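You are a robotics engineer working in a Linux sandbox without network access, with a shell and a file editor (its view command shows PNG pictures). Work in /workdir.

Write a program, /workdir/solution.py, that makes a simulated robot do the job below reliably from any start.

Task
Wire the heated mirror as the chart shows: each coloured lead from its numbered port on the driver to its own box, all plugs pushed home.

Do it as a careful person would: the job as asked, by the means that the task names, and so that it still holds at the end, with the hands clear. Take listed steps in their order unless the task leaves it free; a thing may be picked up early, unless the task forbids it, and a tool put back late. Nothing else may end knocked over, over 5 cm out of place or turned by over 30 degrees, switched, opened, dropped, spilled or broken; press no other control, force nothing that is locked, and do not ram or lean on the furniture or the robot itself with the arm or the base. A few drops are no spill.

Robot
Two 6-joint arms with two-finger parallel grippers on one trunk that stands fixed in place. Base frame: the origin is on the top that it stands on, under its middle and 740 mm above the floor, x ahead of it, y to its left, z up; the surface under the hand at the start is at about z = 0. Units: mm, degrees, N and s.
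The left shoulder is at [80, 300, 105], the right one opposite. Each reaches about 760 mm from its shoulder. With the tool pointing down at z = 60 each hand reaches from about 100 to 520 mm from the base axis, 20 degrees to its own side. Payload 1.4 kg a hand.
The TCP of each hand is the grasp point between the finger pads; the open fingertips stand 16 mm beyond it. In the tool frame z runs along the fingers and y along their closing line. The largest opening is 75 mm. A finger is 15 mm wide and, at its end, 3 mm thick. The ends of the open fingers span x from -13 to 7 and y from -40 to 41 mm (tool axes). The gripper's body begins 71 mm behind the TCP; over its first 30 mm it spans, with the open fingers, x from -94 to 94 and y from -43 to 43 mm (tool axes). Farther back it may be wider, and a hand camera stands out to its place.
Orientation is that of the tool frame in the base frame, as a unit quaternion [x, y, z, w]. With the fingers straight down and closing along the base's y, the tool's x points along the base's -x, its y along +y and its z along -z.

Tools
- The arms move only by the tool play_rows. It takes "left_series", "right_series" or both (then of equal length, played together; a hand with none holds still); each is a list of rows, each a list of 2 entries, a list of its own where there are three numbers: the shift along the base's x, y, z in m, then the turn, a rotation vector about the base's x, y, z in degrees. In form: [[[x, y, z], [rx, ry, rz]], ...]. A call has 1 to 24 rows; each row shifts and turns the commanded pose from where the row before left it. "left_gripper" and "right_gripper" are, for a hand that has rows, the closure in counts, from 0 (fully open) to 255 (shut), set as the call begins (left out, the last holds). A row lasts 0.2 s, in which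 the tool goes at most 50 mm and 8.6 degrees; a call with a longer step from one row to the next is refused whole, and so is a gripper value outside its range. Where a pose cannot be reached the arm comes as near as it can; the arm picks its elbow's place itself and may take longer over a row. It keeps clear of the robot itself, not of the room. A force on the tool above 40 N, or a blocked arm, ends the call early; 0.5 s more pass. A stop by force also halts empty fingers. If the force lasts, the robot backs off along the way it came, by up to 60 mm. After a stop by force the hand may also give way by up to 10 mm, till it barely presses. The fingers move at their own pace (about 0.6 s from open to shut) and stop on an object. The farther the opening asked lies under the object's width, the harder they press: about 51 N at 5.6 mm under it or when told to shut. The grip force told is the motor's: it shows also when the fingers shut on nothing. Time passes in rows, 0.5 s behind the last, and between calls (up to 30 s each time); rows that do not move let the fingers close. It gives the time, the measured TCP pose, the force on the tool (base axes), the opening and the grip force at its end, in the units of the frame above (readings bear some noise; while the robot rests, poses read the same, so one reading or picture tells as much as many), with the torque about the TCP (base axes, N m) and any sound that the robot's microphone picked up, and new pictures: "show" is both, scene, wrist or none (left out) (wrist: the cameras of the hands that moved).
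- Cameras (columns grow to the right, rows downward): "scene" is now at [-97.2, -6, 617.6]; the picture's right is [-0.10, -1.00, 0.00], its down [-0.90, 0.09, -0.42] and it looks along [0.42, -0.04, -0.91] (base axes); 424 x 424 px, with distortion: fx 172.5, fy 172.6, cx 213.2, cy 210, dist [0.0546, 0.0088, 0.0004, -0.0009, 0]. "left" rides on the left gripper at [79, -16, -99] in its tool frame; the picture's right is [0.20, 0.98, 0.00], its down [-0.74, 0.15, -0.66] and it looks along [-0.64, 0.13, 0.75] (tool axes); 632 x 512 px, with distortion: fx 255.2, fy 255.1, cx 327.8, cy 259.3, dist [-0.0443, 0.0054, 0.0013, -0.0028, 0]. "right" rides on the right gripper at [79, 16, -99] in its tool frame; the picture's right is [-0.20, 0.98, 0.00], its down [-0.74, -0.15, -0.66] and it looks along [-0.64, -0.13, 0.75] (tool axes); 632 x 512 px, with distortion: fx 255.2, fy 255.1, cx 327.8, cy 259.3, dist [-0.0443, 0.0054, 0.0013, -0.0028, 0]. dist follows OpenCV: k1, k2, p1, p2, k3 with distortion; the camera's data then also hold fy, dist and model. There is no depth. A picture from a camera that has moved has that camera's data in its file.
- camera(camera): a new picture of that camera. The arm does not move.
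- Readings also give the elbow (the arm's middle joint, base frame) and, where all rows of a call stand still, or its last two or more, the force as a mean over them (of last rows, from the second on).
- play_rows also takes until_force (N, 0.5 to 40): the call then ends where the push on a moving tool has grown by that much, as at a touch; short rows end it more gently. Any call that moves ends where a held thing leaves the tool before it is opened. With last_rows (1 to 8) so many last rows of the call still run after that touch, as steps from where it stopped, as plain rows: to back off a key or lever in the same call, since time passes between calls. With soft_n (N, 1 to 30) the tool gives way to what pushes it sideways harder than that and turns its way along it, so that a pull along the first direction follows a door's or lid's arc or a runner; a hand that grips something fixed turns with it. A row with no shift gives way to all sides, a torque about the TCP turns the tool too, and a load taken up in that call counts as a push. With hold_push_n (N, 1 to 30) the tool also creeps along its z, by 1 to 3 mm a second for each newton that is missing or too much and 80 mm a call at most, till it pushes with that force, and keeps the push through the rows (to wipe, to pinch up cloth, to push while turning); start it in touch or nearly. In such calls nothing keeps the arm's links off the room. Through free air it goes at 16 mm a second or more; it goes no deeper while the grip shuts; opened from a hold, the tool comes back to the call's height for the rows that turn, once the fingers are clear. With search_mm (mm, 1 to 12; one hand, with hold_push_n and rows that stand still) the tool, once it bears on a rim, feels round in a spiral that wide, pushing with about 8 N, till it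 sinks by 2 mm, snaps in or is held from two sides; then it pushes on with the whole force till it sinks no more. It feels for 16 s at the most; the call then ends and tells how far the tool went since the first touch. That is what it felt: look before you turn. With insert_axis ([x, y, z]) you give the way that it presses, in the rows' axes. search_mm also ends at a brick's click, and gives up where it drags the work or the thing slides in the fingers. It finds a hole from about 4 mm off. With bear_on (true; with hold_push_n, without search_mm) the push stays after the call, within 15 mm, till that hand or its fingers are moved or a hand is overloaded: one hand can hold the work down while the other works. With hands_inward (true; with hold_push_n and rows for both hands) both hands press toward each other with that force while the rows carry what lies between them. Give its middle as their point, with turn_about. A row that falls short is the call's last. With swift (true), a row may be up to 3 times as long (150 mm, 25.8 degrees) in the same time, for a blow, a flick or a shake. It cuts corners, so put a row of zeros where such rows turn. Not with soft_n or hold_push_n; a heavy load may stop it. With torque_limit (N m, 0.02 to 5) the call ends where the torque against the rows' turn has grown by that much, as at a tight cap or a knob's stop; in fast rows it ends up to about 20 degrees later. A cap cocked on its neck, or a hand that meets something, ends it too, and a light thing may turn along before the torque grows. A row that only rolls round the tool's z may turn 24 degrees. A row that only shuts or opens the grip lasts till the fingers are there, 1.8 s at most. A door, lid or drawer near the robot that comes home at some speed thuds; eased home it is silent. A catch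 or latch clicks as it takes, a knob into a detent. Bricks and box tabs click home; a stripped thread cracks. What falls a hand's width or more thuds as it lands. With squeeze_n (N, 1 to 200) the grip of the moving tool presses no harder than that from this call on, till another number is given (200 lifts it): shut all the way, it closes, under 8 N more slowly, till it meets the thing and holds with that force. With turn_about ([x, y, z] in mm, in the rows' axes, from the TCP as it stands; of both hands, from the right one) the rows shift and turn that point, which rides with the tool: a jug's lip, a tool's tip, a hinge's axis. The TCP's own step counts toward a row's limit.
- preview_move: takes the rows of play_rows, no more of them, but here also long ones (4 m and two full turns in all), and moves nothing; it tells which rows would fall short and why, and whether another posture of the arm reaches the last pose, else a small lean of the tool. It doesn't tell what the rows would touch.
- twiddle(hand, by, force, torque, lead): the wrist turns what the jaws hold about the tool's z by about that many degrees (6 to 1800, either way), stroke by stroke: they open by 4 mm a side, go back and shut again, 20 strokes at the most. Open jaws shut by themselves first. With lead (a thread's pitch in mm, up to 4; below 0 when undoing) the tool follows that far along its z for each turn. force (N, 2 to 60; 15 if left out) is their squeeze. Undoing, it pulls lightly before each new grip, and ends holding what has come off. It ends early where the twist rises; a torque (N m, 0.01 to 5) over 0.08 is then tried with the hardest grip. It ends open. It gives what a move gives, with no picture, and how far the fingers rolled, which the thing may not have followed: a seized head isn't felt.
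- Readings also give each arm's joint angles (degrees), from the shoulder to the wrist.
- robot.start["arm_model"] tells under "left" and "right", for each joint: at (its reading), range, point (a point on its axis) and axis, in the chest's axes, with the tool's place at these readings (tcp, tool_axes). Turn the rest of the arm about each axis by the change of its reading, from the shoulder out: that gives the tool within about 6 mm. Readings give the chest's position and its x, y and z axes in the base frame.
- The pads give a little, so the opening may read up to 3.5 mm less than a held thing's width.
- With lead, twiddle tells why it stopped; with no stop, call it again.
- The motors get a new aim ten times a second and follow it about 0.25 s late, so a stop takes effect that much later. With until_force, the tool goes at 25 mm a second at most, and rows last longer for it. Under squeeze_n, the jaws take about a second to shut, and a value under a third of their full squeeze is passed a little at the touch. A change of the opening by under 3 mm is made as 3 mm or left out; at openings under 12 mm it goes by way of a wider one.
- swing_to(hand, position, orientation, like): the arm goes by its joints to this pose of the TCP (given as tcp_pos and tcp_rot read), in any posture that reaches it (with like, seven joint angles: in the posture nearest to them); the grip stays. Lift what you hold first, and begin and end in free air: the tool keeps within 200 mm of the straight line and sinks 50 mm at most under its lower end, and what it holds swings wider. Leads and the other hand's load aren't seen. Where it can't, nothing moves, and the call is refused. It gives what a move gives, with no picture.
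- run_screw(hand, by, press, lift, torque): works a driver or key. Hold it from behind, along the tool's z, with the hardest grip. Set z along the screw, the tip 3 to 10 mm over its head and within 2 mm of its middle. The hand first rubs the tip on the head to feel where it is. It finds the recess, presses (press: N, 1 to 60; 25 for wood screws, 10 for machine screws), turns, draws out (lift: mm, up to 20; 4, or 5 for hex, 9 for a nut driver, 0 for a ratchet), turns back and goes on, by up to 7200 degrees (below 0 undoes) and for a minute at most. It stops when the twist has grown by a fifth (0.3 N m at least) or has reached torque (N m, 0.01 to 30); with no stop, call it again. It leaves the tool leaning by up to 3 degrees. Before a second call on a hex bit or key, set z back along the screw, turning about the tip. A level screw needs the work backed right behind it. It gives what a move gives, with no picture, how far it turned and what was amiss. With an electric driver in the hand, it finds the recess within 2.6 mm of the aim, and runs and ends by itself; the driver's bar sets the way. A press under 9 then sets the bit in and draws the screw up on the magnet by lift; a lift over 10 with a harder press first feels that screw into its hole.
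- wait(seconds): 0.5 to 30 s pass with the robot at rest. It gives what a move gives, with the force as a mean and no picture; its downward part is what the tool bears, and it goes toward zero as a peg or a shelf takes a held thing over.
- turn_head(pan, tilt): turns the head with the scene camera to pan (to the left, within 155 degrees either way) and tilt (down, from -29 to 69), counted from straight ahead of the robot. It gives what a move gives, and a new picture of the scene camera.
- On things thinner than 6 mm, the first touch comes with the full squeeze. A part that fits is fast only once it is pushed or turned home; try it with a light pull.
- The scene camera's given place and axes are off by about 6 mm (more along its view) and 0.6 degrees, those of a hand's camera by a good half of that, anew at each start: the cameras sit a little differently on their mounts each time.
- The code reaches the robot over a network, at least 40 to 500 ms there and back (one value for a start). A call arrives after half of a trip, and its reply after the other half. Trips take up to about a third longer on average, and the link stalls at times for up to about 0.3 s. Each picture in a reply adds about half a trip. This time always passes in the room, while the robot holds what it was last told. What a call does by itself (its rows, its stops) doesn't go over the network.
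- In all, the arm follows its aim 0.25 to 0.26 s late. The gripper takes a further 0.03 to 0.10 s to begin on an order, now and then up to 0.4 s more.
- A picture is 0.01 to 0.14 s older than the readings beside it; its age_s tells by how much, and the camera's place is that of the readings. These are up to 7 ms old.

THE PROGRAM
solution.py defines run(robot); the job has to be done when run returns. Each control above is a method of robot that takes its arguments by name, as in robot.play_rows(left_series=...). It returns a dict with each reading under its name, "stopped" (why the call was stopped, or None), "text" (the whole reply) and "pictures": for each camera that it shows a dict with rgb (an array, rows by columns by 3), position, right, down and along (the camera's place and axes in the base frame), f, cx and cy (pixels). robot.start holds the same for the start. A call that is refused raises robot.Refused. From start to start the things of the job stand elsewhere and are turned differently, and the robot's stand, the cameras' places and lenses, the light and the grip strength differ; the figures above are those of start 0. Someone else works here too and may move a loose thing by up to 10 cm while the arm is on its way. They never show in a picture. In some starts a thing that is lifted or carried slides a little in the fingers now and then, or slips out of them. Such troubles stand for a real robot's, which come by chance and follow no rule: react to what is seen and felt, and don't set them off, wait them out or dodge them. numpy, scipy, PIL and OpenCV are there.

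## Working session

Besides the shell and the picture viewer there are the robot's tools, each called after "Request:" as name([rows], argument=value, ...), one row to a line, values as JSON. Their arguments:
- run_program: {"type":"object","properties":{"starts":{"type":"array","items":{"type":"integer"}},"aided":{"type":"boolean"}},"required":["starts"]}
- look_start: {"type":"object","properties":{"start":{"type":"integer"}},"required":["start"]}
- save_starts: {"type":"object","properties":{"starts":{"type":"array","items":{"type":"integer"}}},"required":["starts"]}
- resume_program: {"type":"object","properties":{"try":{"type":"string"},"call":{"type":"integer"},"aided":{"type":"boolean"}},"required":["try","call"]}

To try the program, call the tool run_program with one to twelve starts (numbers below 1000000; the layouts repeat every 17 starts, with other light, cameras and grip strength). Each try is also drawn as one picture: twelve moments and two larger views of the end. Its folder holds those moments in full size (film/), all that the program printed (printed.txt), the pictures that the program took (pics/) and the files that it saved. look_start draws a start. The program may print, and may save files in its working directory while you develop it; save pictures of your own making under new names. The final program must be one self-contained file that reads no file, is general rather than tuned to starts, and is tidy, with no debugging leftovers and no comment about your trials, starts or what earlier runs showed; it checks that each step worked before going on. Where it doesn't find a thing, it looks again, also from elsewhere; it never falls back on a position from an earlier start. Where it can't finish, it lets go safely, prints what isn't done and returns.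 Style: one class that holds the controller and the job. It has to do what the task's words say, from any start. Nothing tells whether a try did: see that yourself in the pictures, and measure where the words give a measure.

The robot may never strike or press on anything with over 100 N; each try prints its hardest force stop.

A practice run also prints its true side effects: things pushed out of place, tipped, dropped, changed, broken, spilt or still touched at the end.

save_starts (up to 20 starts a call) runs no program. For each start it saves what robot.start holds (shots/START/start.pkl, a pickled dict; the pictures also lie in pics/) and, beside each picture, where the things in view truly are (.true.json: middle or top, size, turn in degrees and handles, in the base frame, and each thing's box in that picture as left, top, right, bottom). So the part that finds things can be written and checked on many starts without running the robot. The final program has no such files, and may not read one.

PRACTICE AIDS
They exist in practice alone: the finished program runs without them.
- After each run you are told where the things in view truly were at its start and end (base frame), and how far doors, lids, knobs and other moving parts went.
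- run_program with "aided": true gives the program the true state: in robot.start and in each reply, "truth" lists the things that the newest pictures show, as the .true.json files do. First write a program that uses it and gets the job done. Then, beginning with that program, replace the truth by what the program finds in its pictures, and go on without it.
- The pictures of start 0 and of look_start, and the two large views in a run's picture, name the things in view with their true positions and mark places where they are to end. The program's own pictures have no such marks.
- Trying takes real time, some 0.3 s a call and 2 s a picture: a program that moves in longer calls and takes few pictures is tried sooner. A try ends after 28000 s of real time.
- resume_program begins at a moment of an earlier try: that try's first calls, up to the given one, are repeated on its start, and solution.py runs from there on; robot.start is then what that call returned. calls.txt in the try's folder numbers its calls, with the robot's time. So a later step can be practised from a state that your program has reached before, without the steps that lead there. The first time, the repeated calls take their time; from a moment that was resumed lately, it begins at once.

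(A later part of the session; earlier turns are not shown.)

```bash
cd /workdir && wc -l part_a.py part_b.py && cat mk.sh && cat part_b.py
```

```text
  715 part_a.py
 1143 part_b.py
 1858 total
#!/bin/bash
cat part_a.py part_b.py dev.py "$@" > solution.py
python3 -c "import ast;ast.parse(open('solution.py').read())"


# ---------------------------------------------------------------- planning

def grip_on(forward, tilt):
    """The tool in the frame of a plug that it holds, with the pin pointing away from the camera or toward it."""
    return (shifted(-4.5, 0, 2.2 - BODY[2]) @ turned(z=0 if forward else 180) @ turned(y=180 - tilt)
            @ shifted(*-FINGERTIP))


GRIPS = [SimpleNamespace(hand=hand, forward=forward, pose=grip_on(forward, tilt), cost=cost) for hand in SIDES
         for forward, tilt, cost in ((True, 20, 0.0), (False, 0, 0.1), (False, -20, 0.25), (False, 15, 0.2),
                                     (True, 30, 0.5), (True, 5, 0.5), (False, -32, 0.7))]
# Points on the slightly opened fingers and on the gripper's body, in the tool's frame.
GRIPPER_POINTS = np.array([(x, side * y, z) for side in (1, -1) for back, front, y, z in (
    (-5, 3, 16, 16), (-17, 7, 19, 0), (-29, 8, 21, -13), (-40, 8, 28, -30)) for x in (back, front)]
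    + [(side * x, y, z) for side in (1, -1) for y in (-43, -22, 0, 22, 43)
       for x, z in ((60, -71), (94, -71), (94, -86), (94, -101))])
# Poses on the glass in which a plug may be laid, and the cells of the map of what lies there.
SPOTS = np.array([flat_pose(x, y, GLASS_Z + BODY[2], heading) for x in range(-110, 11, 15)
                  for y in range(-150, 151, 15) for heading in range(0, 360, 12)])
CELL = 3.0
CELLS = np.dstack(np.broadcast_arrays(*np.ogrid[-180:180:CELL, -240:240:CELL], GLASS_Z + 2))
# Where on the glass the free hand may hold the mirror down, and how it may stand there.
BRACE_POINTS = np.array([(x, y, GLASS_Z) for x in range(-110, 51, 40) for y in range(-160, 161, 40)])
BRACE_STANCES = np.array([turned(y=-lean) @ turned(z=roll) @ turned(y=180) @ shifted(*-FINGERTIP)
                          for lean in (-12, 0, 15, 30) for roll in (0, -45, 45, -90, 90)])
LEANS = (0, 10, -10, 20, -20, 30, -30, 42, -42)
PIN_ROOT = (BODY[0] + 6, 0, 0)
FIRM_PUSH = 30
HANDS_APART = 10
# Try after try at a socket: how far beside the hole's middle the pin aims, and the forces of the pushes.
TRIES = ((0, (14, 20, 26)), (0, (16, 22, 30)), (1.4, (16, 24, 33)), (-1.4, (16, 24, 33)), (0, (16, 28, 33)))
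# The pin aims this far above the hole's middle, as it sinks a little under a push.
AIM_ABOVE = 1.3
# How far a plug is rocked, up and down, under a hard push.
ROCKING = 4.5
# The part of its cord's bend by which a plug that was laid down turns back.
SPRING_BACK = 0.55
# What a grip costs more for each time it came to nothing, and how many such times it takes till the cord is used.
FUMBLE_COST, FUMBLES_ALLOWED = 0.7, 3


def seat_of(name):
    """The pose of a plug that is home in this socket, in the mirror's frame."""
    return socket_pose(name) @ shifted(-BODY[0] - 0.3)


def box_distance(points):
    outside = np.maximum(np.maximum(BOXES[:, 0] - points[..., None, :], points[..., None, :] - BOXES[:, 1]), 0)
    return norm(outside, axis=-1).min((-2, -1))


def cell_distance(taken, points):
    """How near each set of points comes to the taken cells of the map."""
    distance = CELL * np.minimum(cv2.distanceTransform((~taken).astype(np.uint8), cv2.DIST_L2, 5), 100)
    index = np.clip(np.round((points - CELLS[0, 0])[..., :2] / CELL).astype(int), 0, np.array(taken.shape) - 1)
    return distance[index[..., 0], index[..., 1]].min(-1)


def shortfall(value, wanted):
    return np.maximum(wanted - value, 0)


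def holding_force(push, touch=1.0):
    """The force with which the free hand keeps the mirror from sliding under a push: down and against it."""
    return (9 * touch + 0.55 * norm(push, axis=-1, keepdims=True)) * [0, 0, -1] - 0.42 * push


def winding_costs(joints, plugs, middle):
    """For each grip and each count of turns of its wrist, a cost at those plugs' poses that do not have that count.

    A plug that is moved at one count keeps within half a turn of the middle heading, so its cord gets no loop.
    """
    headings = middle + wrapped(heading_of(plugs[:, :3, 0].T) - middle)
    turns = joints[..., 0] + joints[..., 5] + [[0 if grip.forward else 180] for grip in GRIPS] - headings
    return 3.0 * (np.round(turns / 360)[:, None] != [[-1], [0], [1]])


def waiting_joints(push):
    """Where the hand waits with its plug, a little before the socket."""
    return joints_for(push.hand, shifted(*-25 * push.force / norm(push.force)) @ tool_pose(push.hand, push.joints))


def push_aims(push, shares, nods):
    """The aims of a hand that pushes with these shares of its force and nods round the pin's root.

    They lead the soft arm by just so much that the wrist stays as it is.
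    """
    tools = tool_pose(push.hand, push.joints) @ shifted(*push.point) @ spun(1, nods) @ shifted(*-push.point)
    joints = loaded(push.hand, joints_for(push.hand, tools), push.point, np.outer(shares, push.force))
    aims = tool_pose(push.hand, joints)
    aims[:, :3, 3] += np.outer(shares, 6 * push.force / norm(push.force))
    return list(aims)


def brace_aims(push, joints, shares, touches):
    """The aims of the other hand, which holds against that push from these joint angles."""
    force = holding_force(np.outer(shares, push.force), np.array(touches)[:, None])
    return list(tool_pose(OTHER[push.hand], loaded(OTHER[push.hand], joints, FINGERTIP, force)))


def rows_along(path):
    return [[((b[:3, 3] - a[:3, 3]) / 1000).tolist(), turn_of(b @ inv(a)).tolist()] for a, b in zip(path, path[1:])]


# ---------------------------------------------------------------- the job

OPEN, SHUT = 160, 255
TRAVEL_Z, CARRY_Z = 115.0, 84.0
CORD_LENGTH = 400.0
HELD_DOUBT = (3, 1, 3, 1, 5, 2)
# Blur makes a held plug look nearer and raises its nose, by this much.
SIGHT_OFFSETS = (1.8, 1.2)
REST = [[0, 0, 0], [0, 0, 0]]
TIME_ALLOWED = 5000.0


class Setback(Exception):
    """A step that did not work out."""


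def cheapest(moves):
    return min(moves, key=lambda move: move.cost)


class MirrorWirer:
    def __init__(self, robot):
        self.robot = robot
        self.state = robot.start
        self.sounds = ''
        # Learnt as the job goes: how far each arm's six joints are off their readings; the mirror's x, y, heading.
        self.estimate = np.zeros(15)
        self.covariance = np.diag([2, 2, 2, 3, 3, 3.5] * 2 + [15, 15, 3]) ** 2
        self.residual = {hand: np.eye(4) for hand in SIDES}
        self.tool_in_camera = {}
        self.held = None
        self.wiring = {}
        self.order = list(COLOURS)
        self.origins = {}
        self.last_seen = {}
        self.seated = {}
        self.snapped = set()
        self.hanging = {}
        self.endings = {}
        self.laid = []
        self.spent_braces = []
        self.failures = Counter()
        self.fumbles = Counter()
        self.tows = 0
        self.cords = {colour: np.zeros(CELLS.shape[:2], bool) for colour in COLOURS}

    # ---- readings and beliefs

    def call(self, name, **arguments):
        try:
            reply = getattr(self.robot, name)(**arguments)
        except self.robot.Refused as refusal:
            raise Setback(f'{name} was refused: {refusal}') from None
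        if 'time' in reply:
            self.state = reply
        self.sounds += str(reply.get('heard') or '')
        return reply

    @property
    def mirror(self):
        return flat_pose(*self.estimate[12:14], 0, self.estimate[14])

    def offsets(self, hand, estimate=None):
        return (self.estimate if estimate is None else estimate)[slice(0, 6) if hand == 'left' else slice(6, 12)]

    def read_pose(self, hand):
        return frame(Rotation.from_quat(self.state[hand + '_tcp_rot']).as_matrix(), self.state[hand + '_tcp_pos'])

    def read_joints(self, hand):
        return joints_for(hand, self.read_pose(hand))

    def gap(self, hand):
        return self.state[hand + '_finger_gap']

    def tool(self, hand):
        """Where the tool is believed to be."""
        return tool_pose(hand, self.read_joints(hand) + self.offsets(hand)) @ self.residual[hand]

    def joints(self, hand, poses):
        """The joint readings at which the tool is believed to be at these poses."""
        return joints_for(hand, poses @ inv(self.residual[hand])) - self.offsets(hand)

    def on_glass(self, point, margin=0.0):
        return (np.abs(moved(inv(self.mirror), (*point[:2], 0))[:2]) < np.add(GLASS_HALF, margin)).all()

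    # ---- moving

    def route(self, hand, goals, pace):
        """Readings that take the tool through these poses: straight where they lie near, else by the joints."""
        path = [self.read_pose(hand)]
        for goal in goals:
            start, end = joints_for(hand, path[-1]), self.joints(hand, goal)
            if room_in(end).min() < -5:
                raise Setback(f'the {hand} arm cannot reach its goal')
            trial = tool_pose(hand, np.linspace(start, end, 9))
            count = 1 + int(8 * max(max(norm(b[:3, 3] - a[:3, 3]) / pace, norm(turn_of(b @ inv(a))) / 7)
                                    for a, b in zip(trial, trial[1:])))
            poses = tool_pose(hand, np.linspace(start, end, count + 1))
            line = np.linspace(path[-1][:3, 3], poses[-1, :3, 3], count + 1)
            straight = slice(0 if norm((line[-1] - line[0])[:2]) < 80 else 2, 3)
            poses[:, straight, 3] = line[:, straight]
            path += list(poses[1:])
        return path

    def play(self, hand, rows, closure=None):
        options = {} if closure is None else {hand + '_gripper': closure}
        for first in range(0, len(rows), 24):
            if self.call('play_rows', **{hand + '_series': rows[first:first + 24]}, **options)['stopped']:
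                raise Setback(f'the {hand} hand was stopped: {self.state["stopped"]}')

    def go(self, hand, *goals, pace=30.0, closure=None):
        path = self.route(hand, goals, pace)
        self.play(hand, rows_along(path), closure)
        if norm((self.read_pose(hand) - path[-1])[:3, 3]) > 35:
            raise Setback(f'the {hand} hand did not arrive')

    def haul(self, hand, goals):
        """Goes through these poses in short stretches. If something holds the hand back, it returns the way it came."""
        path = self.route(hand, goals, 22.0)
        for first in range(0, len(path) - 1, 3):
            passed = path[:first + 4]
            self.play(hand, rows_along(passed[first:]))
            if norm((self.read_pose(hand) - passed[-1])[:3, 3]) > 20:
                self.play(hand, rows_along(passed[::-1]))
                return False
        return True

    def within_reach(self, paths):
        """Whether the robot can follow these paths, given by hand, without coming too near itself."""
        reply = self.call('preview_move', **{hand + '_series': rows_along(path) for hand, path in paths.items()})
        return 'fall short' not in reply['text']

    def sketch(self, hand, goals, count):
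        """So many readings along the route through these poses."""
        path = self.route(hand, goals, 30.0)
        return [path[index] for index in np.linspace(0, len(path) - 1, count).astype(int)]

    def eased(self, hand, pose, height=0.0):
        """The pose, leaning outward just as far as the arm needs to reach it.

        Given a height, it is also lifted to that and taken clear of the arm's base.
        """
        heading = heading_of(pose[:3, 3] - arm_base(hand))
        poses = turned(z=heading) @ spun(1, -np.arange(0, 61, 3)) @ turned(z=-heading) @ pose
        poses[:, :3, 3] = (*pose[:2, 3], max(pose[2, 3], height))
        if height:
            poses[:, :3, 3] += np.outer(1.5 * shortfall(body_clearance(hand, poses), 25), turned(z=heading)[:3, 0])
        return poses[np.argmax(np.minimum(room_in(self.joints(hand, poses))[:, :5].min(1), 3))]

    def arch(self, hand, goal, height=TRAVEL_Z):
        """Up, across and down again."""
        return self.eased(hand, self.tool(hand), height), self.eased(hand, goal, height), self.eased(hand, goal)

    def travel(self, hand, goal, **options):
        self.park(OTHER[hand])
        self.go(hand, *self.arch(hand, goal), **options)

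    def park(self, hand):
        goal = flat_pose(*arm_base(hand)[:2], 150, 75 * SIDES[hand]) @ shifted(250) @ turned(y=170)
        if norm(self.tool(hand)[:3, 3] - goal[:3, 3]) > 40:
            self.go(hand, *self.arch(hand, goal, CARRY_Z + 10), pace=40.0)

    def work_fingers(self, hand, closure):
        self.play(hand, [REST] * 3, closure)

    # ---- looking

    def picture(self, camera):
        return make_view(self.call('camera', camera=camera)['pictures'][camera])

    def look(self, hand, spreads=(13,)):
        """A picture from the hand, with the camera's pose.

        The mirror is sought within each of the spreads in turn; where it is seen, the beliefs are corrected.
        """
        view, camera = self.picture(hand), self.tool_in_camera[hand] @ inv(self.tool(hand))
        view.blinds = [solid for side in SIDES for solid in gripper_solids(camera @ self.tool(side), self.gap(side))]
        view.registered = False
        for spread in spreads:
            view.fit = fit_mirror(view, camera @ self.mirror, spread)
            surprise = norm((inv(view.fit.pose) - inv(camera @ self.mirror))[:3] @ self.tool_in_camera[hand][:, 3])
            least, fewest = 0.52 if surprise < 3 else 0.66, 50 if view.fit.share < 0.8 else 34
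            view.registered = view.fit.good > fewest + min(2 * surprise, 50) and view.fit.share > least
            if view.registered and view.fit.share > least + 0.08:
                break
        if view.registered:
            self.learn(hand, view.fit)
        view.camera = self.tool(hand) @ inv(self.tool_in_camera[hand])
        if view.registered:
            self.map_cords(view)
            view.blinds += box_solids(inv(view.camera) @ self.mirror)
        return view

    def look_at_mirror(self, hand):
        """A picture that ought to show the mirror. If it does not, the head looks whether that has been moved."""
        view, believed = self.look(hand, (13, 39)), (self.estimate.copy(), self.covariance.copy())
        if not view.registered and self.spot_mirror_in(self.head_view(0, 58)):
            view = self.look(hand, (39,))
            if not view.registered:
                self.estimate, self.covariance = believed
        return view

    def learn(self, hand, fit):
        """A Kalman step with the tool's pose as seen against the mirror."""
        seen, joints = inv(fit.pose) @ self.tool_in_camera[hand], self.read_joints(hand)

        def miss(estimate):
            mirror = flat_pose(*estimate[12:14], 0, estimate[14])
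            expected = inv(mirror) @ tool_pose(hand, joints + self.offsets(hand, estimate))
            return np.r_[seen[:3, 3] - expected[:3, 3], turn_of(seen @ inv(expected))]

        error = miss(self.estimate)
        slopes = np.array([error - miss(self.estimate + step / 10) for step in np.eye(15)]).T * 10
< truncated lines 327-854 >
...moves)

    def tow(self, colour, plug):
        """Draws a plug that the hands cannot take to a free part of the glass, by a hold on its cord."""
        self.fumbles.clear()
        self.tows += 1
        move = self.plan_tow(colour, plug)
        self.travel(move.hand, shifted(z=30) @ move.hold @ move.grip, closure=OPEN)
        for _ in range(2):
            self.go(move.hand, move.hold @ move.grip, pace=8.0)
        self.work_fingers(move.hand, SHUT)
        if self.gap(move.hand) > 5.5:
            self.release(move.hand)
            raise Setback(f'the fingers closed on more than the {colour} cord')
        self.held = SimpleNamespace(hand=move.hand, colour=colour, move=move, pose=inv(move.grip), socket=None)
        self.slacken()
        self.carry(move.spot @ shifted(-50, 0, 45))
        self.go(move.hand, self.holding(move.spot), pace=12.0)
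        self.release(move.hand)
        self.last_seen[colour] = moved(self.mirror @ move.spot, (-move.length, 0, 0))

    # ---- plugging in

    def tip_before(self, name):
        """Where the held pin's tip is, counted from the mouth of this socket."""
        return moved(inv(self.mirror @ socket_pose(name)) @ self.held_plug(), (BODY[0] + PIN_LENGTH[self.held.colour], 0, 0))

    def bring_before(self, name):
        """Carries the held plug to a little before its socket. False if it is not held well enough to go on."""
        held = self.held
        before = seat_of(name) @ shifted(-PIN_LENGTH[held.colour] - 24, 0, AIM_ABOVE) @ turned(x=held.move.lean)
        self.carry(shifted(z=40) @ before)
        if not (self.watch() and held.secure):
            return False
        for distance in (0, 9):
            self.go(held.hand, self.holding(before @ shifted(distance)), pace=12.0)
            self.watch((0, 13))
        return held.secure

    def line_up(self, name, aside):
        """Brings the pin's tip up to the hole along its axis. The joints stick and slip, so it looks at each step."""
        hand, axes, aim = self.held.hand, (self.mirror @ socket_pose(name))[:3, :3], (0, aside, AIM_ABOVE)
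        tip, lead, seen = self.tip_before(name) - aim, np.zeros(3), False
        for tolerance in (0.7, 0.8, 0.9, 1.0, 1.1, 1.3, 1.6, 2.0, 2.4, 2.8):
            away = max(2.5, -0.45 * tip[0]) if norm(tip[1:]) < 2.5 or tip[0] < -6 else 6.0
            self.go(hand, shifted(*axes @ ((-away, 0, 0) - tip)) @ self.tool(hand), pace=4.0)
            seen, tip = self.watch((0, 13)) or seen, self.tip_before(name) - aim
            lead += (-away, 0, 0) - tip
            if not self.held.secure or norm(lead) > 18:
                break
            if seen and tip[0] > -5 and norm(tip[1:]) < tolerance:
                return True
        self.go(hand, shifted(*-axes @ lead) @ self.tool(hand), pace=4.0)
        return False

    def push_from(self, tool, name, force):
        """The push into a socket from this pose of the tool that holds the plug."""
        hand = self.held.hand
        joints = self.joints(hand, tool)
        axis = (tool_pose(hand, joints) @ inv(tool) @ self.mirror @ socket_pose(name))[:3, 0]
        return SimpleNamespace(hand=hand, joints=joints, point=moved(self.held.pose, PIN_ROOT), force=force * axis)

    def brace(self, name):
        """Sets the free hand's shut fingers on the glass where they can hold the mirror against the push."""
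        other = OTHER[self.held.hand]
        tool = self.holding(seat_of(name) @ shifted(-5) @ turned(x=self.held.move.lean))
        braces = self.braces(other, name)
        for margin, force in ((12, FIRM_PUSH), (4, FIRM_PUSH), (4, 23)):
            brace = self.find_brace(braces, self.push_from(tool, name, force), margin, 12)
            if brace is not None:
                self.spent_braces.append(brace)
                on_mirror = inv(self.mirror) @ brace
                self.go(other, *self.way_to(other, brace)[:-1], closure=SHUT)
                self.look(other)
                self.go(other, self.mirror @ shifted(z=-3) @ on_mirror, pace=8.0)
                return
        raise Setback('the free hand cannot hold the mirror')

    def push(self, name, force, rocking):
        """One push along the pin, as near to this force as the arms have room for, let up again at once.

        False if they have no room.
        """
        hand, other, rows = self.held.hand, OTHER[self.held.hand], range(23)
        shares = np.interp(rows, (2, 9, 12, 19), (0, 1, 1, 0))
        touches = np.interp(rows, (0, 2, 20, 22), (0, 1, 1, 0))
        nods = rocking * np.interp(rows, (0, 2, 9, 12, 19, 21), (0, -1, -1, 1, 1, 0))
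        for less, rock in product((0, 2, 4, 6, 8), (1, 0)):
            push = self.push_from(self.tool(hand), name, force - less)
            paths = {hand: push_aims(push, shares, rock * nods),
                     other: brace_aims(push, self.read_joints(other), shares, touches)}
            series = {side + '_series': rows_along(path) for side, path in paths.items()}
            if (norm(list(series.values()), axis=-1) < (0.049, 8.5)).all() and self.within_reach(paths):
                short = re.search(r'out of reach.*?row (\d+)', self.call('play_rows', **series)['text'])
                if short and not self.state['stopped']:
                    self.call('play_rows', **{side + '_series': rows_along(path[int(short[1])::-1])
                                              for side, path in paths.items()})
                return True
        return False

    def drive_home(self, name, forces, rocking):
        """Pushes ever harder till the plug snaps home. Gives up if the pin has missed the hole."""
        for force in forces:
            while not self.push(name, force, rocking if force > 20 else 0):
                if len(self.spent_braces) > 2:
                    raise Setback('the arms have no room to push')
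                self.brace(name)
            stopped = self.state['stopped']
            if 'snap' not in self.sounds:
                self.watch((13, 39))
            if 'snap' in self.sounds or stopped or self.tip_before(name)[0] < 2 or not self.held.secure:
                break
        return 'snap' in self.sounds

    def withdraw(self, name):
        """Pulls lightly on the plug. Tells whether it came away; if not, the pull is let up again."""
        def place():
            return moved(inv(self.mirror @ socket_pose(name)), self.tool(self.held.hand)[:3, 3])[0]

        start, depth = place(), np.clip(self.tip_before(name)[0], -3, PIN_LENGTH[self.held.colour])
        pulls = [max(depth, 0) + 15] + [10] * int(depth < 3)
        for pull in pulls:
            self.slide(-pull, 4.0)
            if self.watch((0, 13, 39)) and start - place() > depth + 5:
                self.held.socket = None
                return True
        self.slide(sum(pulls) - (start - place()), 4.0)
        return False

    def note_miss(self, name, depth):
        """The pin has met the box's face when it seemed this deep in. That tells how far from the camera it is held."""
        held = self.held
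        slope = (inv(self.mirror @ socket_pose(name)) @ self.tool(held.hand) @ held.taken)[0, :3] @ held.sight
        change = np.clip(-depth * slope / (slope ** 2 + 0.05), -8, 8) * (1.0 if depth < 2 else 0.5)
        held.felt += change
        held.pose = held.taken @ shifted(*change * held.sight) @ inv(held.taken) @ held.pose

    def insert(self, name):
        """Takes the held plug to its socket and pushes it home. If that fails, it is still held."""
        hand, colour, move = self.held.hand, self.held.colour, self.held.move
        if not (self.held.socket or self.bring_before(name)):
            return False
        self.brace(name)
        self.sounds = ''
        for count, (aside, forces) in enumerate(TRIES):
            if not self.held.socket:
                if not self.line_up(name, aside):
                    return False
                self.held.socket = name
                self.slide(4 - self.tip_before(name)[0], 2.0)
            if self.drive_home(name, forces, ROCKING * (-1) ** count):
                return True
            depth = self.tip_before(name)[0]
            if self.withdraw(name):
                self.note_miss(name, depth)
                self.sounds = ''
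            elif name in self.snapped and count and depth > PIN_LENGTH[colour] - 2.5:
                return True
            else:
                self.let_go(hand)
                self.grasp(colour, self.hanging_in(name, move.lean), move, name)
        return False

    # ---- the job itself

    def fetch(self, colour, name):
        """Finds a loose plug of a lead and takes it with the grip that suits it best. Tells whether it is held."""
        plug = self.seek(colour)
        self.origins.setdefault(colour, plug)
        self.last_seen[colour] = plug[:3, 3]
        move, sightings = cheapest(self.plan(colour, plug, name)), [plug]
        while np.isfinite(move.cost) and sum(self.fumbles.values()) < FUMBLES_ALLOWED:
            self.fumbles[move.index] += 1
            self.travel(move.hand, shifted(z=60) @ plug @ move.grip, closure=OPEN)
            view = self.look_at_mirror(move.hand) if self.on_glass(plug[:3, 3]) else self.look(move.hand, ())
            expected, plug = plug, self.follow(view, colour, plug, 40)
            if plug is None:
                return False
            unturned = expected[:3, 0] @ plug[:3, 0] > 0.8
            sightings = sightings + [plug] if unturned else [plug]
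            moves = self.plan(colour, steadied(view, sightings), name)
            move = moves[move.index]
            if unturned and move.cost < cheapest(moves).cost + 1.2 * sum(self.fumbles.values()):
                return self.take(colour, sightings, move)
            move = cheapest(moves)
        self.tow(colour, plug)
        return False

    def resume(self, colour, name):
        """Goes back to the plug that was left part way in a socket."""
        move = cheapest(self.plan(colour, self.hanging_in(name), name))
        if np.isinf(move.cost):
            raise Setback(f'no hand can push the plug in {name}')
        self.fumbles[move.index] += 1
        self.travel(move.hand, shifted(z=50) @ self.hanging_in(name, move.lean) @ move.grip, closure=OPEN)
        if not self.look_at_mirror(move.hand).registered:
            return False
        self.go(move.hand, self.eased(move.hand, shifted(z=20) @ self.hanging_in(name, move.lean) @ move.grip))
        self.look(move.hand, (0, 13))
        self.grasp(colour, self.hanging_in(name, move.lean), move, name)
        return True

    def advance(self, colour, name):
        """Moves a plug of a lead a step on: into its socket, or to where a better grip can take it."""
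        self.spent_braces = []
        self.weigh_endings(name)
        if not (self.resume if name in self.hanging else self.fetch)(colour, name):
            return
        move = self.held.move
        self.fumbles.clear()
        self.failures[name, move.index] += move.ends
        if move.ends and self.held.secure and self.insert(name):
            self.held, self.laid, self.seated[name] = None, [], colour
            self.snapped.add(name)
            self.expect_other_end(colour, name)
            self.release(move.hand)
        else:
            self.put_down()

    def expect_other_end(self, colour, name):
        """The lead's other plug has stayed where the lead lay, or has been drawn along as far as the cord needs."""
        tail = moved(self.mirror @ seat_of(name), (-50, 0, 0))
        way = self.origins[colour][:3, 3] - tail
        self.last_seen[colour] = tail + way * min(1.0, (CORD_LENGTH - 20) / norm(way))

    def recover(self):
        """Puts down what is held and takes both hands away, as far as each of these steps is possible."""
        for step in (lambda: self.held and self.put_down(), lambda: self.held and self.release(self.held.hand),
                     lambda: self.park('left'), lambda: self.park('right'), lambda: self.park('left')):
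            try:
                step()
            except Setback as setback:
                print(f'Setback: {setback}')

    def wire(self, colour):
        """Plugs in a lead, first at the driver, then at its box."""
        setbacks = 0
        for _ in range(16):
            names = [name for name in self.wiring[colour] if name not in self.seated]
            if not names or setbacks > 5 or self.state['time'] > TIME_ALLOWED:
                return
            try:
                self.advance(colour, names[0])
            except Setback as setback:
                print(f'Setback: {setback}')
                setbacks += 1
                self.recover()

    def looks_home(self, name):
        """Whether the plug in this socket is home, as seen from one place or another."""
        sightings = 0
        for offset in ((0, 0, 0), (-45, 25, 0), (-45, -25, 0)):
            view = self.overlook(moved(self.mirror @ seat_of(name), offset))
            depth = self.depth_in(view, self.seated[name], name) if view.registered else None
            if depth is not None and depth < 3.5:
                return True
            sightings += view.registered
        return not sightings

    def inspect(self):
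        """Looks at each plug that was pushed home. One that is no longer so counts as loose again."""
        for name in sorted(self.seated, key=lambda name: SOCKETS[name][1]):
            if not self.looks_home(name):
                self.last_seen[self.seated.pop(name)] = (self.mirror @ seat_of(name))[:3, 3]
                self.hanging[name] = 2.0

    def survey(self):
        """Finds the chart, the mirror and the leads. The nearest leads come first, so none is drawn across another."""
        self.find_wiring()
        scene = self.find_mirror()
        self.last_seen = {colour: place for colour in COLOURS for place in spot_plugs(scene, colour)[:1]}
        distances = {}
        for colour in sorted(COLOURS, key=lambda colour: self.last_seen.get(colour, (0, 0))[1]):
            try:
                self.last_seen[colour] = self.seek(colour)[:3, 3]
                distances[colour] = norm(self.last_seen[colour] - self.mirror[:3, 3])
            except Setback as setback:
                print(f'Setback: {setback}')
        self.order.sort(key=lambda colour: distances.get(colour, np.inf))

    def work(self):
        for _ in range(3):
            for colour in self.order:
                self.wire(colour)
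            self.inspect()
            if len(self.seated) == len(SOCKETS):
                return

    def run(self):
        try:
            self.survey()
            self.work()
        except Setback as setback:
            print(f'Given up: {setback}')
        self.recover()
        missing = [name for name in SOCKETS if name not in self.seated]
        print(f'Not done: no plug is home in {", ".join(missing)}.' if missing else 'All plugs are home.')
```

```bash
cd /workdir && sed -n 320,600p part_b.py
```

```text
        lever = np.block([[np.eye(3), np.cross(np.eye(3), seen[:3, 3]).T], [np.zeros((3, 3)), np.degrees(np.eye(3))]])
        sight_noise = 2 * lever @ fit.covariance @ lever.T
        noise = sight_noise + np.diag([1.5, 1.5, 1.5, 0.4, 0.4, 0.4]) ** 2
        if error @ inv(slopes @ self.covariance @ slopes.T + noise) @ error > 30:
            self.covariance[12:, 12:] += np.diag([30, 30, 8]) ** 2
        weight = inv(slopes @ self.covariance @ slopes.T + noise)
        gain = self.covariance @ slopes.T @ weight
        self.estimate = self.estimate + gain @ error
        self.covariance += np.diag([0.02] * 12 + [0.2, 0.2, 0.05]) ** 2 - gain @ slopes @ self.covariance
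        flaw = sight_noise @ weight @ error
        seen = frame((turned(*-flaw[3:]) @ seen)[:3, :3], seen[:3, 3] - flaw[:3])
        self.residual[hand] = inv(tool_pose(hand, joints + self.offsets(hand))) @ self.mirror @ seen

    def map_cords(self, view):
        """Notes which cells of the glass in view have a lead on them."""
        cells, pose = CELLS.reshape(-1, 3), inv(view.camera) @ self.mirror
        points, eye = moved(pose, cells), inv(pose)[:3, 3]
        pixels = project(view, points)
        seen = ((pixels > 2) & (pixels < np.array(view.rgb.shape[1::-1]) - 3)).all(1) & (points[:, 2] > 30)
        seen &= (norm(points, axis=1) < 2 * eye[2]) & ~hidden(view.blinds, points, np.zeros(3))
        for colour in COLOURS:
            if not (self.held and self.held.colour == colour):
                self.cords[colour].reshape(-1)[seen] = sample(colour_mask(view, colour), pixels)[seen] > 0.4

    def overlook(self, point):
        """Looks down on a point of the table, with the hand that is out already if that is near enough."""
        on_glass = self.on_glass(point)
        point = 0.75 * point[:2] + 0.25 * self.mirror[:2, 3] if on_glass else point[:2]
        hand = min(SIDES, key=lambda hand: norm(point - arm_base(hand)[:2])
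                   + 0.15 * norm(point - self.tool(hand)[:2, 3]))
        way = point - arm_base(hand)[:2]
        above = flat_pose(*arm_base(hand)[:2], 140, heading_of(way)) @ shifted(np.clip(norm(way), 190, 430))
        self.travel(hand, above @ turned(y=180), closure=OPEN)
        return self.look_at_mirror(hand) if on_glass else self.look(hand)

    def head_view(self, pan, tilt):
        return make_view(self.call('turn_head', pan=pan, tilt=tilt)['pictures']['scene'])

    def spot_mirror_in(self, scene):
        place, score = spot_mirror(scene)
        if score > 0.3:
            self.estimate[12:] = place
            self.covariance[12:, 12:] += np.diag([15, 15, 3]) ** 2
        return score > 0.3

    def scene_views(self):
        """Pictures from the head, turned another way each time, with the arms out of the way."""
        for hand in SIDES:
            self.park(hand)
        for pan, tilt in ((0, 58), (20, 50), (-15, 50), (35, 62), (0, 40), (-35, 62), (10, 66), (30, 40)):
            yield self.head_view(pan, tilt)

    def find_mirror(self):
        """Spots the mirror from the head, then measures it, and where each camera sits, from the hands."""
        for scene in self.scene_views():
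            if self.spot_mirror_in(scene) and all(self.calibrate(hand) for hand in SIDES):
                return scene
        raise Setback('the mirror was not found')

    def calibrate(self, hand):
        for x, y in ((-20, 50), (-50, 90), (10, 20)):
            point = moved(self.mirror, (x, SIDES[hand] * y, 130))
            self.travel(hand, flat_pose(*point, heading_of(point - arm_base(hand))) @ turned(y=180), closure=0)
            if hand not in self.tool_in_camera:
                view = self.picture(hand)
                fit = fit_fingers(view, inv(view.pose) @ self.read_pose(hand), self.gap(hand))
                if fit.share < 0.75:
                    continue
                self.tool_in_camera[hand] = fit.pose
            if self.look(hand, (39,)).registered:
                return True
        return False

    def find_wiring(self):
        """Reads the chart till two pictures agree."""
        readings = []
        for scene in self.scene_views():
            reading = read_chart(scene)
            if reading and reading in readings:
                self.wiring = reading
                return
            readings.append(reading)
        raise Setback('the chart could not be read')

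    # ---- finding plugs

    def grounds(self, view, pixel):
        """What may be under a plug at this pixel: a box, the glass, or a board or the wooden table."""
        high, low = (on_plane(view, view.camera, pixel, z + BODY[2])[0] for z in (BOX_TOP, GLASS_Z))
        boxes = [(BOX_TOP, 1.0)] if box_distance(moved(inv(self.mirror), [high])) < BODY[2] + 1 else []
        if self.on_glass(low, 6):
            return boxes + [(GLASS_Z, 0.5)]
        ring = sample(view.rgb, project(view, moved(inv(view.camera), low + 22 * np.roll(ROUND, -1, 1))), 1.0)
        return boxes + [(BOARD_Z * np.mean(ring[:, 0] < 1.3 * ring[:, 2]), 1.5)]

    def depth_in(self, view, colour, name):
        """How far short of home a plug of this colour sits in a socket; None if the picture shows none there."""
        seat = inv(view.camera) @ self.mirror @ seat_of(name)
        fits = [fit_plug(view, colour, seat @ shifted(x) @ turned(x=roll), (3, 1, 1.5, 12, 5, 3))
                for x, roll in product((0, -6), (0, 20, -20))]
        fit = max(fits, key=lambda fit: fit.good)
        if fit.share < 0.5 or plug_likeness(view, colour, fit.pose, 1)[0] < -0.25:
            return None
        eye, nose = inv(seat)[:3, 3], moved(inv(seat) @ fit.pose, (BODY[0], 0, 0))
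        nose += (eye - nose) * nose[2] / (nose[2] - eye[2])
        return BODY[0] - nose[0] if abs(nose[1]) < 3 else None

    def loose_in(self, view, colour):
        """The poses of the plugs of a colour that lie about in a picture."""
        raised = [self.mirror @ seat_of(name) for name in self.wiring[colour] if name in self.seated]
        lying = [plug.pose for plug in find_plugs(view, colour, self.grounds)]
        return [pose for pose in lying if not any(in_line(view, pose, other) for other in raised)]

    def seek(self, colour):
        """Finds a loose plug: where it is expected, else where the head sees one, else anywhere round the mirror."""
        def places():
            if colour in self.last_seen:
                yield self.last_seen[colour]
            yield from spot_plugs(next(self.scene_views()), colour)[:4]
            for y, x in product((70, -70, 230, -230, 390, -390, 530, -530), (-90, 50)):
                yield moved(self.mirror, (x, y, 0))

        for place in places():
            found = [pose for pose in self.loose_in(self.overlook(place), colour) if norm(pose[:2, 3] - place[:2]) < 190]
            if found:
                return min(found, key=lambda pose: norm(pose[:2, 3] - self.mirror[:2, 3]))
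        raise Setback(f'no loose {colour} plug was found')

    def follow(self, view, colour, expected, within):
        """A loose plug's pose from a close picture; None if it is no longer near where it is expected."""
        poses = self.loose_in(view, colour)
        ground = self.grounds(view, project(view, moved(inv(view.camera), expected[:3, 3])))[-1]
        tracked = fit_lying(view, colour, expected, *ground)
        if tracked.share > 0.55 and tracked.likeness > 0.1:
            poses += [] if any(in_line(view, tracked.pose, pose) for pose in poses) else [tracked.pose]
        near = [pose for pose in poses if norm(pose[:2, 3] - expected[:2, 3]) < within]
        return min(near, key=lambda pose: norm(pose[:2, 3] - expected[:2, 3]), default=None)

    def hanging_in(self, name, lean=0):
        """The pose of the plug that was left part way in this socket, turned round its pin as a hand will hold it."""
        return self.mirror @ seat_of(name) @ shifted(-self.hanging[name]) @ turned(x=lean)

    # ---- planning

    def box_clearance(self, tools):
        """How far the gripper keeps from the mirror's boxes at these poses."""
        points = points_of(inv(self.mirror) @ tools, GRIPPER_POINTS)
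        low = points[..., 2].reshape(-1, len(GRIPPER_POINTS)).min(0) < BOX_TOP + 25
        return box_distance(points[..., low, :])

    def grip_cost(self, grip, plugs, play=0):
        """What it costs to have the grip on plugs lying like this, if they may yet turn by play degrees."""
        tools = plugs @ grip.pose
        room = room_in(self.joints(grip.hand, tools))
        clear, body = self.box_clearance(tools), body_clearance(grip.hand, tools)
        cost = (0.03 * shortfall(room[..., 5], 8 + play) + 0.1 * shortfall(room.min(-1), 8)
                + 0.1 * shortfall(clear, 6) + 0.04 * shortfall(body, 25) + grip.cost)
        return np.where((room.min(-1) > 2) & (clear > 2) & (body > 0), cost, np.inf)

    def solids(self, hand, joints):
        """The centres of the balls that the hand is believed to fill at these readings."""
        return points_of(tool_pose(hand, joints + self.offsets(hand)), SOLID_BALLS[:, :3] * (1, -SIDES[hand], 1))

    def hands_apart(self, solids, push):
        """How far the free hand's solids keep from the hand that waits for this push or makes it."""
        own = self.solids(push.hand, np.array([waiting_joints(push), push.joints]))
        return ball_clearance(solids[..., None, :, :], own, SOLID_BALLS[:, 3]).min(-1)

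    def braces(self, hand, name):
        """The poses in which a hand can hold the mirror against a push into this socket, and what they cost."""
        points, seat = moved(self.mirror, BRACE_POINTS), self.mirror @ seat_of(name)
        poses = spun(2, heading_of((points - arm_base(hand)).T))
        poses[:, :3, 3] = points
        poses = (poses[:, None] @ BRACE_STANCES).reshape(-1, 4, 4)
        joints, tips = self.joints(hand, poses), points_of(inv(self.mirror) @ poses, [FINGERTIP])
        aims = loaded(hand, joints, FINGERTIP, holding_force(FIRM_PUSH * seat[:3, 0]))
        clear = self.box_clearance(poses)
        body = body_clearance(hand, tool_pose(hand, np.array([joints, aims]))).min(0)
        lever = (seat_of(name)[:3, 3] - 0.75 * tips[:, 0]) @ seat_of(name)[:3, 1]
        cords = cell_distance(np.any(list(self.cords.values()), axis=0), tips)
        cost = (0.6 * (lever / 160) ** 2 + 1 + poses[:, 2, 2] + 0.05 * shortfall(cords, 15)
                + 0.03 * shortfall(clear, 20) + 0.05 * shortfall(body, 25))
        for spent in self.spent_braces:
            cost += 3 * (norm((poses - spent)[:, :3, 3], axis=1) < 30) * (poses[:, :3, 0] @ spent[:3, 0] > 0.8)
        lane = norm(tips - moved(seat_of(name), [(x, 0, -20) for x in range(-80, 1, 20)]), axis=-1).min(1)
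        usable = (room_in(joints).min(1) > 5) & (room_in(aims).min(1) > 2) & (clear > 10) & (body > 5) & (lane > 50)
        stages = np.array([self.joints(hand, shifted(z=CARRY_Z - 20) @ poses), joints, joints, aims])
        return SimpleNamespace(poses=poses[usable], cost=cost[usable], balls=arm_balls(hand, stages[:, usable]),
                               solids=self.solids(hand, stages[:2, usable]))

    def brace_costs(self, braces, push):
        """What each brace costs beside a hand that waits while it is set down, and then makes this push."""
        aims, waiting = loaded(push.hand, push.joints, push.point, push.force), waiting_joints(push)
        own = arm_balls(push.hand, np.array([waiting, waiting, push.joints, aims]))
        arms = ball_clearance(braces.balls, own[:, None], ARM_BALLS[:, 4]).min(0)
        hands = self.hands_apart(braces.solids, push).min(0)
        cost = braces.cost + 0.02 * shortfall(arms, 45) + 0.1 * shortfall(arms, 15) + 0.03 * shortfall(hands, 30)
        return np.where(hands > HANDS_APART, cost, np.inf)

    def has_room(self, push, brace, margin):
        """Whether the robot lets the hands go to a push and a brace and load them, even if nearer by margin."""
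        other, shares = OTHER[push.hand], (0, 0.25, 0.5, 0.75, 1)
        reaching = list(tool_pose(push.hand, np.linspace(self.read_joints(push.hand), waiting_joints(push), 6)))
        toward = (reaching[-1] - brace)[:2, 3]
        way = self.sketch(other, self.way_to(other, brace), 15)
        way = [shifted(*min(index / 4, 1) * margin * toward / norm(toward)) @ pose for index, pose in enumerate(way)]
        return self.within_reach({
            push.hand: reaching + reaching[-1:] * 14 + push_aims(push, shares, np.zeros(5)),
            other: way[:1] * 5 + way + brace_aims(push, joints_for(other, way[-1]), shares, np.ones(5))})

    def way_to(self, hand, brace):
        return (*self.arch(hand, shifted(z=50) @ brace, CARRY_Z + 10), brace)

    def way_is_free(self, push, brace):
        """Whether the free hand can come to this brace and leave it again without touching the other."""
        hand = OTHER[push.hand]
        try:
            way = np.array(self.route(hand, self.way_to(hand, brace), 20.0))
        except Setback:
            return False
        return self.hands_apart(self.solids(hand, joints_for(hand, way)), push).min() > HANDS_APART

    def find_brace(self, braces, push, margin, count):
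        """The first of so many best braces for which the robot has room beside this push; None if there is none."""
        costs = self.brace_costs(braces, push)
        best = [index for index in np.argsort(costs)[:count + 12] if costs[index] < costs.min() + 3]
        free = islice((brace for brace in braces.poses[best] if self.way_is_free(push, brace)), count)
        return next((brace for brace in free if self.has_room(push, brace, margin)), None)

    def planned_push(self, grip, name, lean, force=FIRM_PUSH):
        seat = self.mirror @ seat_of(name) @ turned(x=lean)
        return SimpleNamespace(hand=grip.hand, joints=self.joints(grip.hand, seat @ grip.pose),
                               point=moved(inv(grip.pose), PIN_ROOT), force=force * seat[:3, 0])

    def ending_cost(self, grip, name, lean, braces):
        """What it costs by the arms' model to push a plug into a socket with this grip, leaning round the pin."""
        push = self.planned_push(grip, name, lean)
        tools = self.mirror @ seat_of(name) @ turned(x=lean) @ np.array([np.eye(4), shifted(-35)]) @ grip.pose
        joints, aims = self.joints(grip.hand, tools), loaded(grip.hand, push.joints, push.point, push.force)
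        room = min(room_in(joints).min() - 4, room_in(aims).min())
        body = body_clearance(grip.hand, tool_pose(grip.hand, np.array([*joints, aims]))).min()
        if room < -4 or body < -20 or self.box_clearance(tools).min() < 3.5:
            return np.inf
        return (self.brace_costs(braces, push).min(initial=np.inf) + 0.02 * abs(lean) + 0.03 * shortfall(30, abs(lean))
                + 0.04 * shortfall(room, 10) + 0.04 * shortfall(body, 20) + grip.cost)

    def weigh_endings(self, name):
        """Notes for each grip the cost of pushing a plug into this socket and the best lean round the pin.

        The robot is asked about the promising ones, as it keeps its arms clear of itself in its own way.
        """
        known = self.endings.get(name)
        if known and norm(moved(inv(known.mirror) @ self.mirror, BRACE_POINTS) - BRACE_POINTS, axis=1).max() < 20:
            return
        for hand in SIDES:
            self.park(hand)
        braces = {hand: self.braces(OTHER[hand], name) for hand in SIDES}
        modelled = np.array([[self.ending_cost(grip, name, lean, braces[grip.hand]) for lean in LEANS] for grip in GRIPS])
        costs = modelled + 3
        for row, column in zip(*np.unravel_index(np.argsort(modelled, axis=None)[:24], costs.shape)):
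            grip, cost = GRIPS[row], modelled[row, column]
            for force, extra in ((FIRM_PUSH, 0), (24, 1.2)):
                if cost + extra < min(costs[row].min(), costs.min() + 2):
                    push = self.planned_push(grip, name, LEANS[column], force)
                    if self.find_brace(braces[grip.hand], push, 12, 3) is not None:
                        costs[row, column] = cost + extra
        self.endings[name] = SimpleNamespace(mirror=self.mirror, costs=costs.min(1), leans=np.take(LEANS, costs.argmin(1)))

    def spot_costs(self, colour):
        """How ill each spot suits a plug of this lead: too near boxes, cords or plugs, or askew to its own cord."""
        body = points_of(SPOTS, [(x, 0, 0) for x in (-30, -15, 0, 12, 24)])
        others = np.any([self.cords[other] for other in COLOURS if other != colour], axis=0)
        lanes = np.concatenate([moved(seat_of(name), [(x, 0, -14) for x in range(-45, 15, 15)])
                                for name in self.seated] + [np.full((1, 3), 1000.0)])
        apart = norm(body[:, :, None] - lanes, axis=3).min((1, 2))
        clear = np.minimum(box_distance(body), GLASS_HALF[0] + 8 + body[..., 0].min(1))
        cost = (0.08 * shortfall(cell_distance(others, body), 24) + 0.04 * shortfall(apart, 55)
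                + 0.01 * shortfall(cell_distance(self.cords[colour], body), 16) + 0.03 * shortfall(clear, 40))
        inward = self.side(colour) * body[:, 2, 1]
        cost += 0.01 * shortfall(15, np.abs(self.bends(colour))) + 0.004 * shortfall(inward, -60)
        if colour not in self.seated.values():
```

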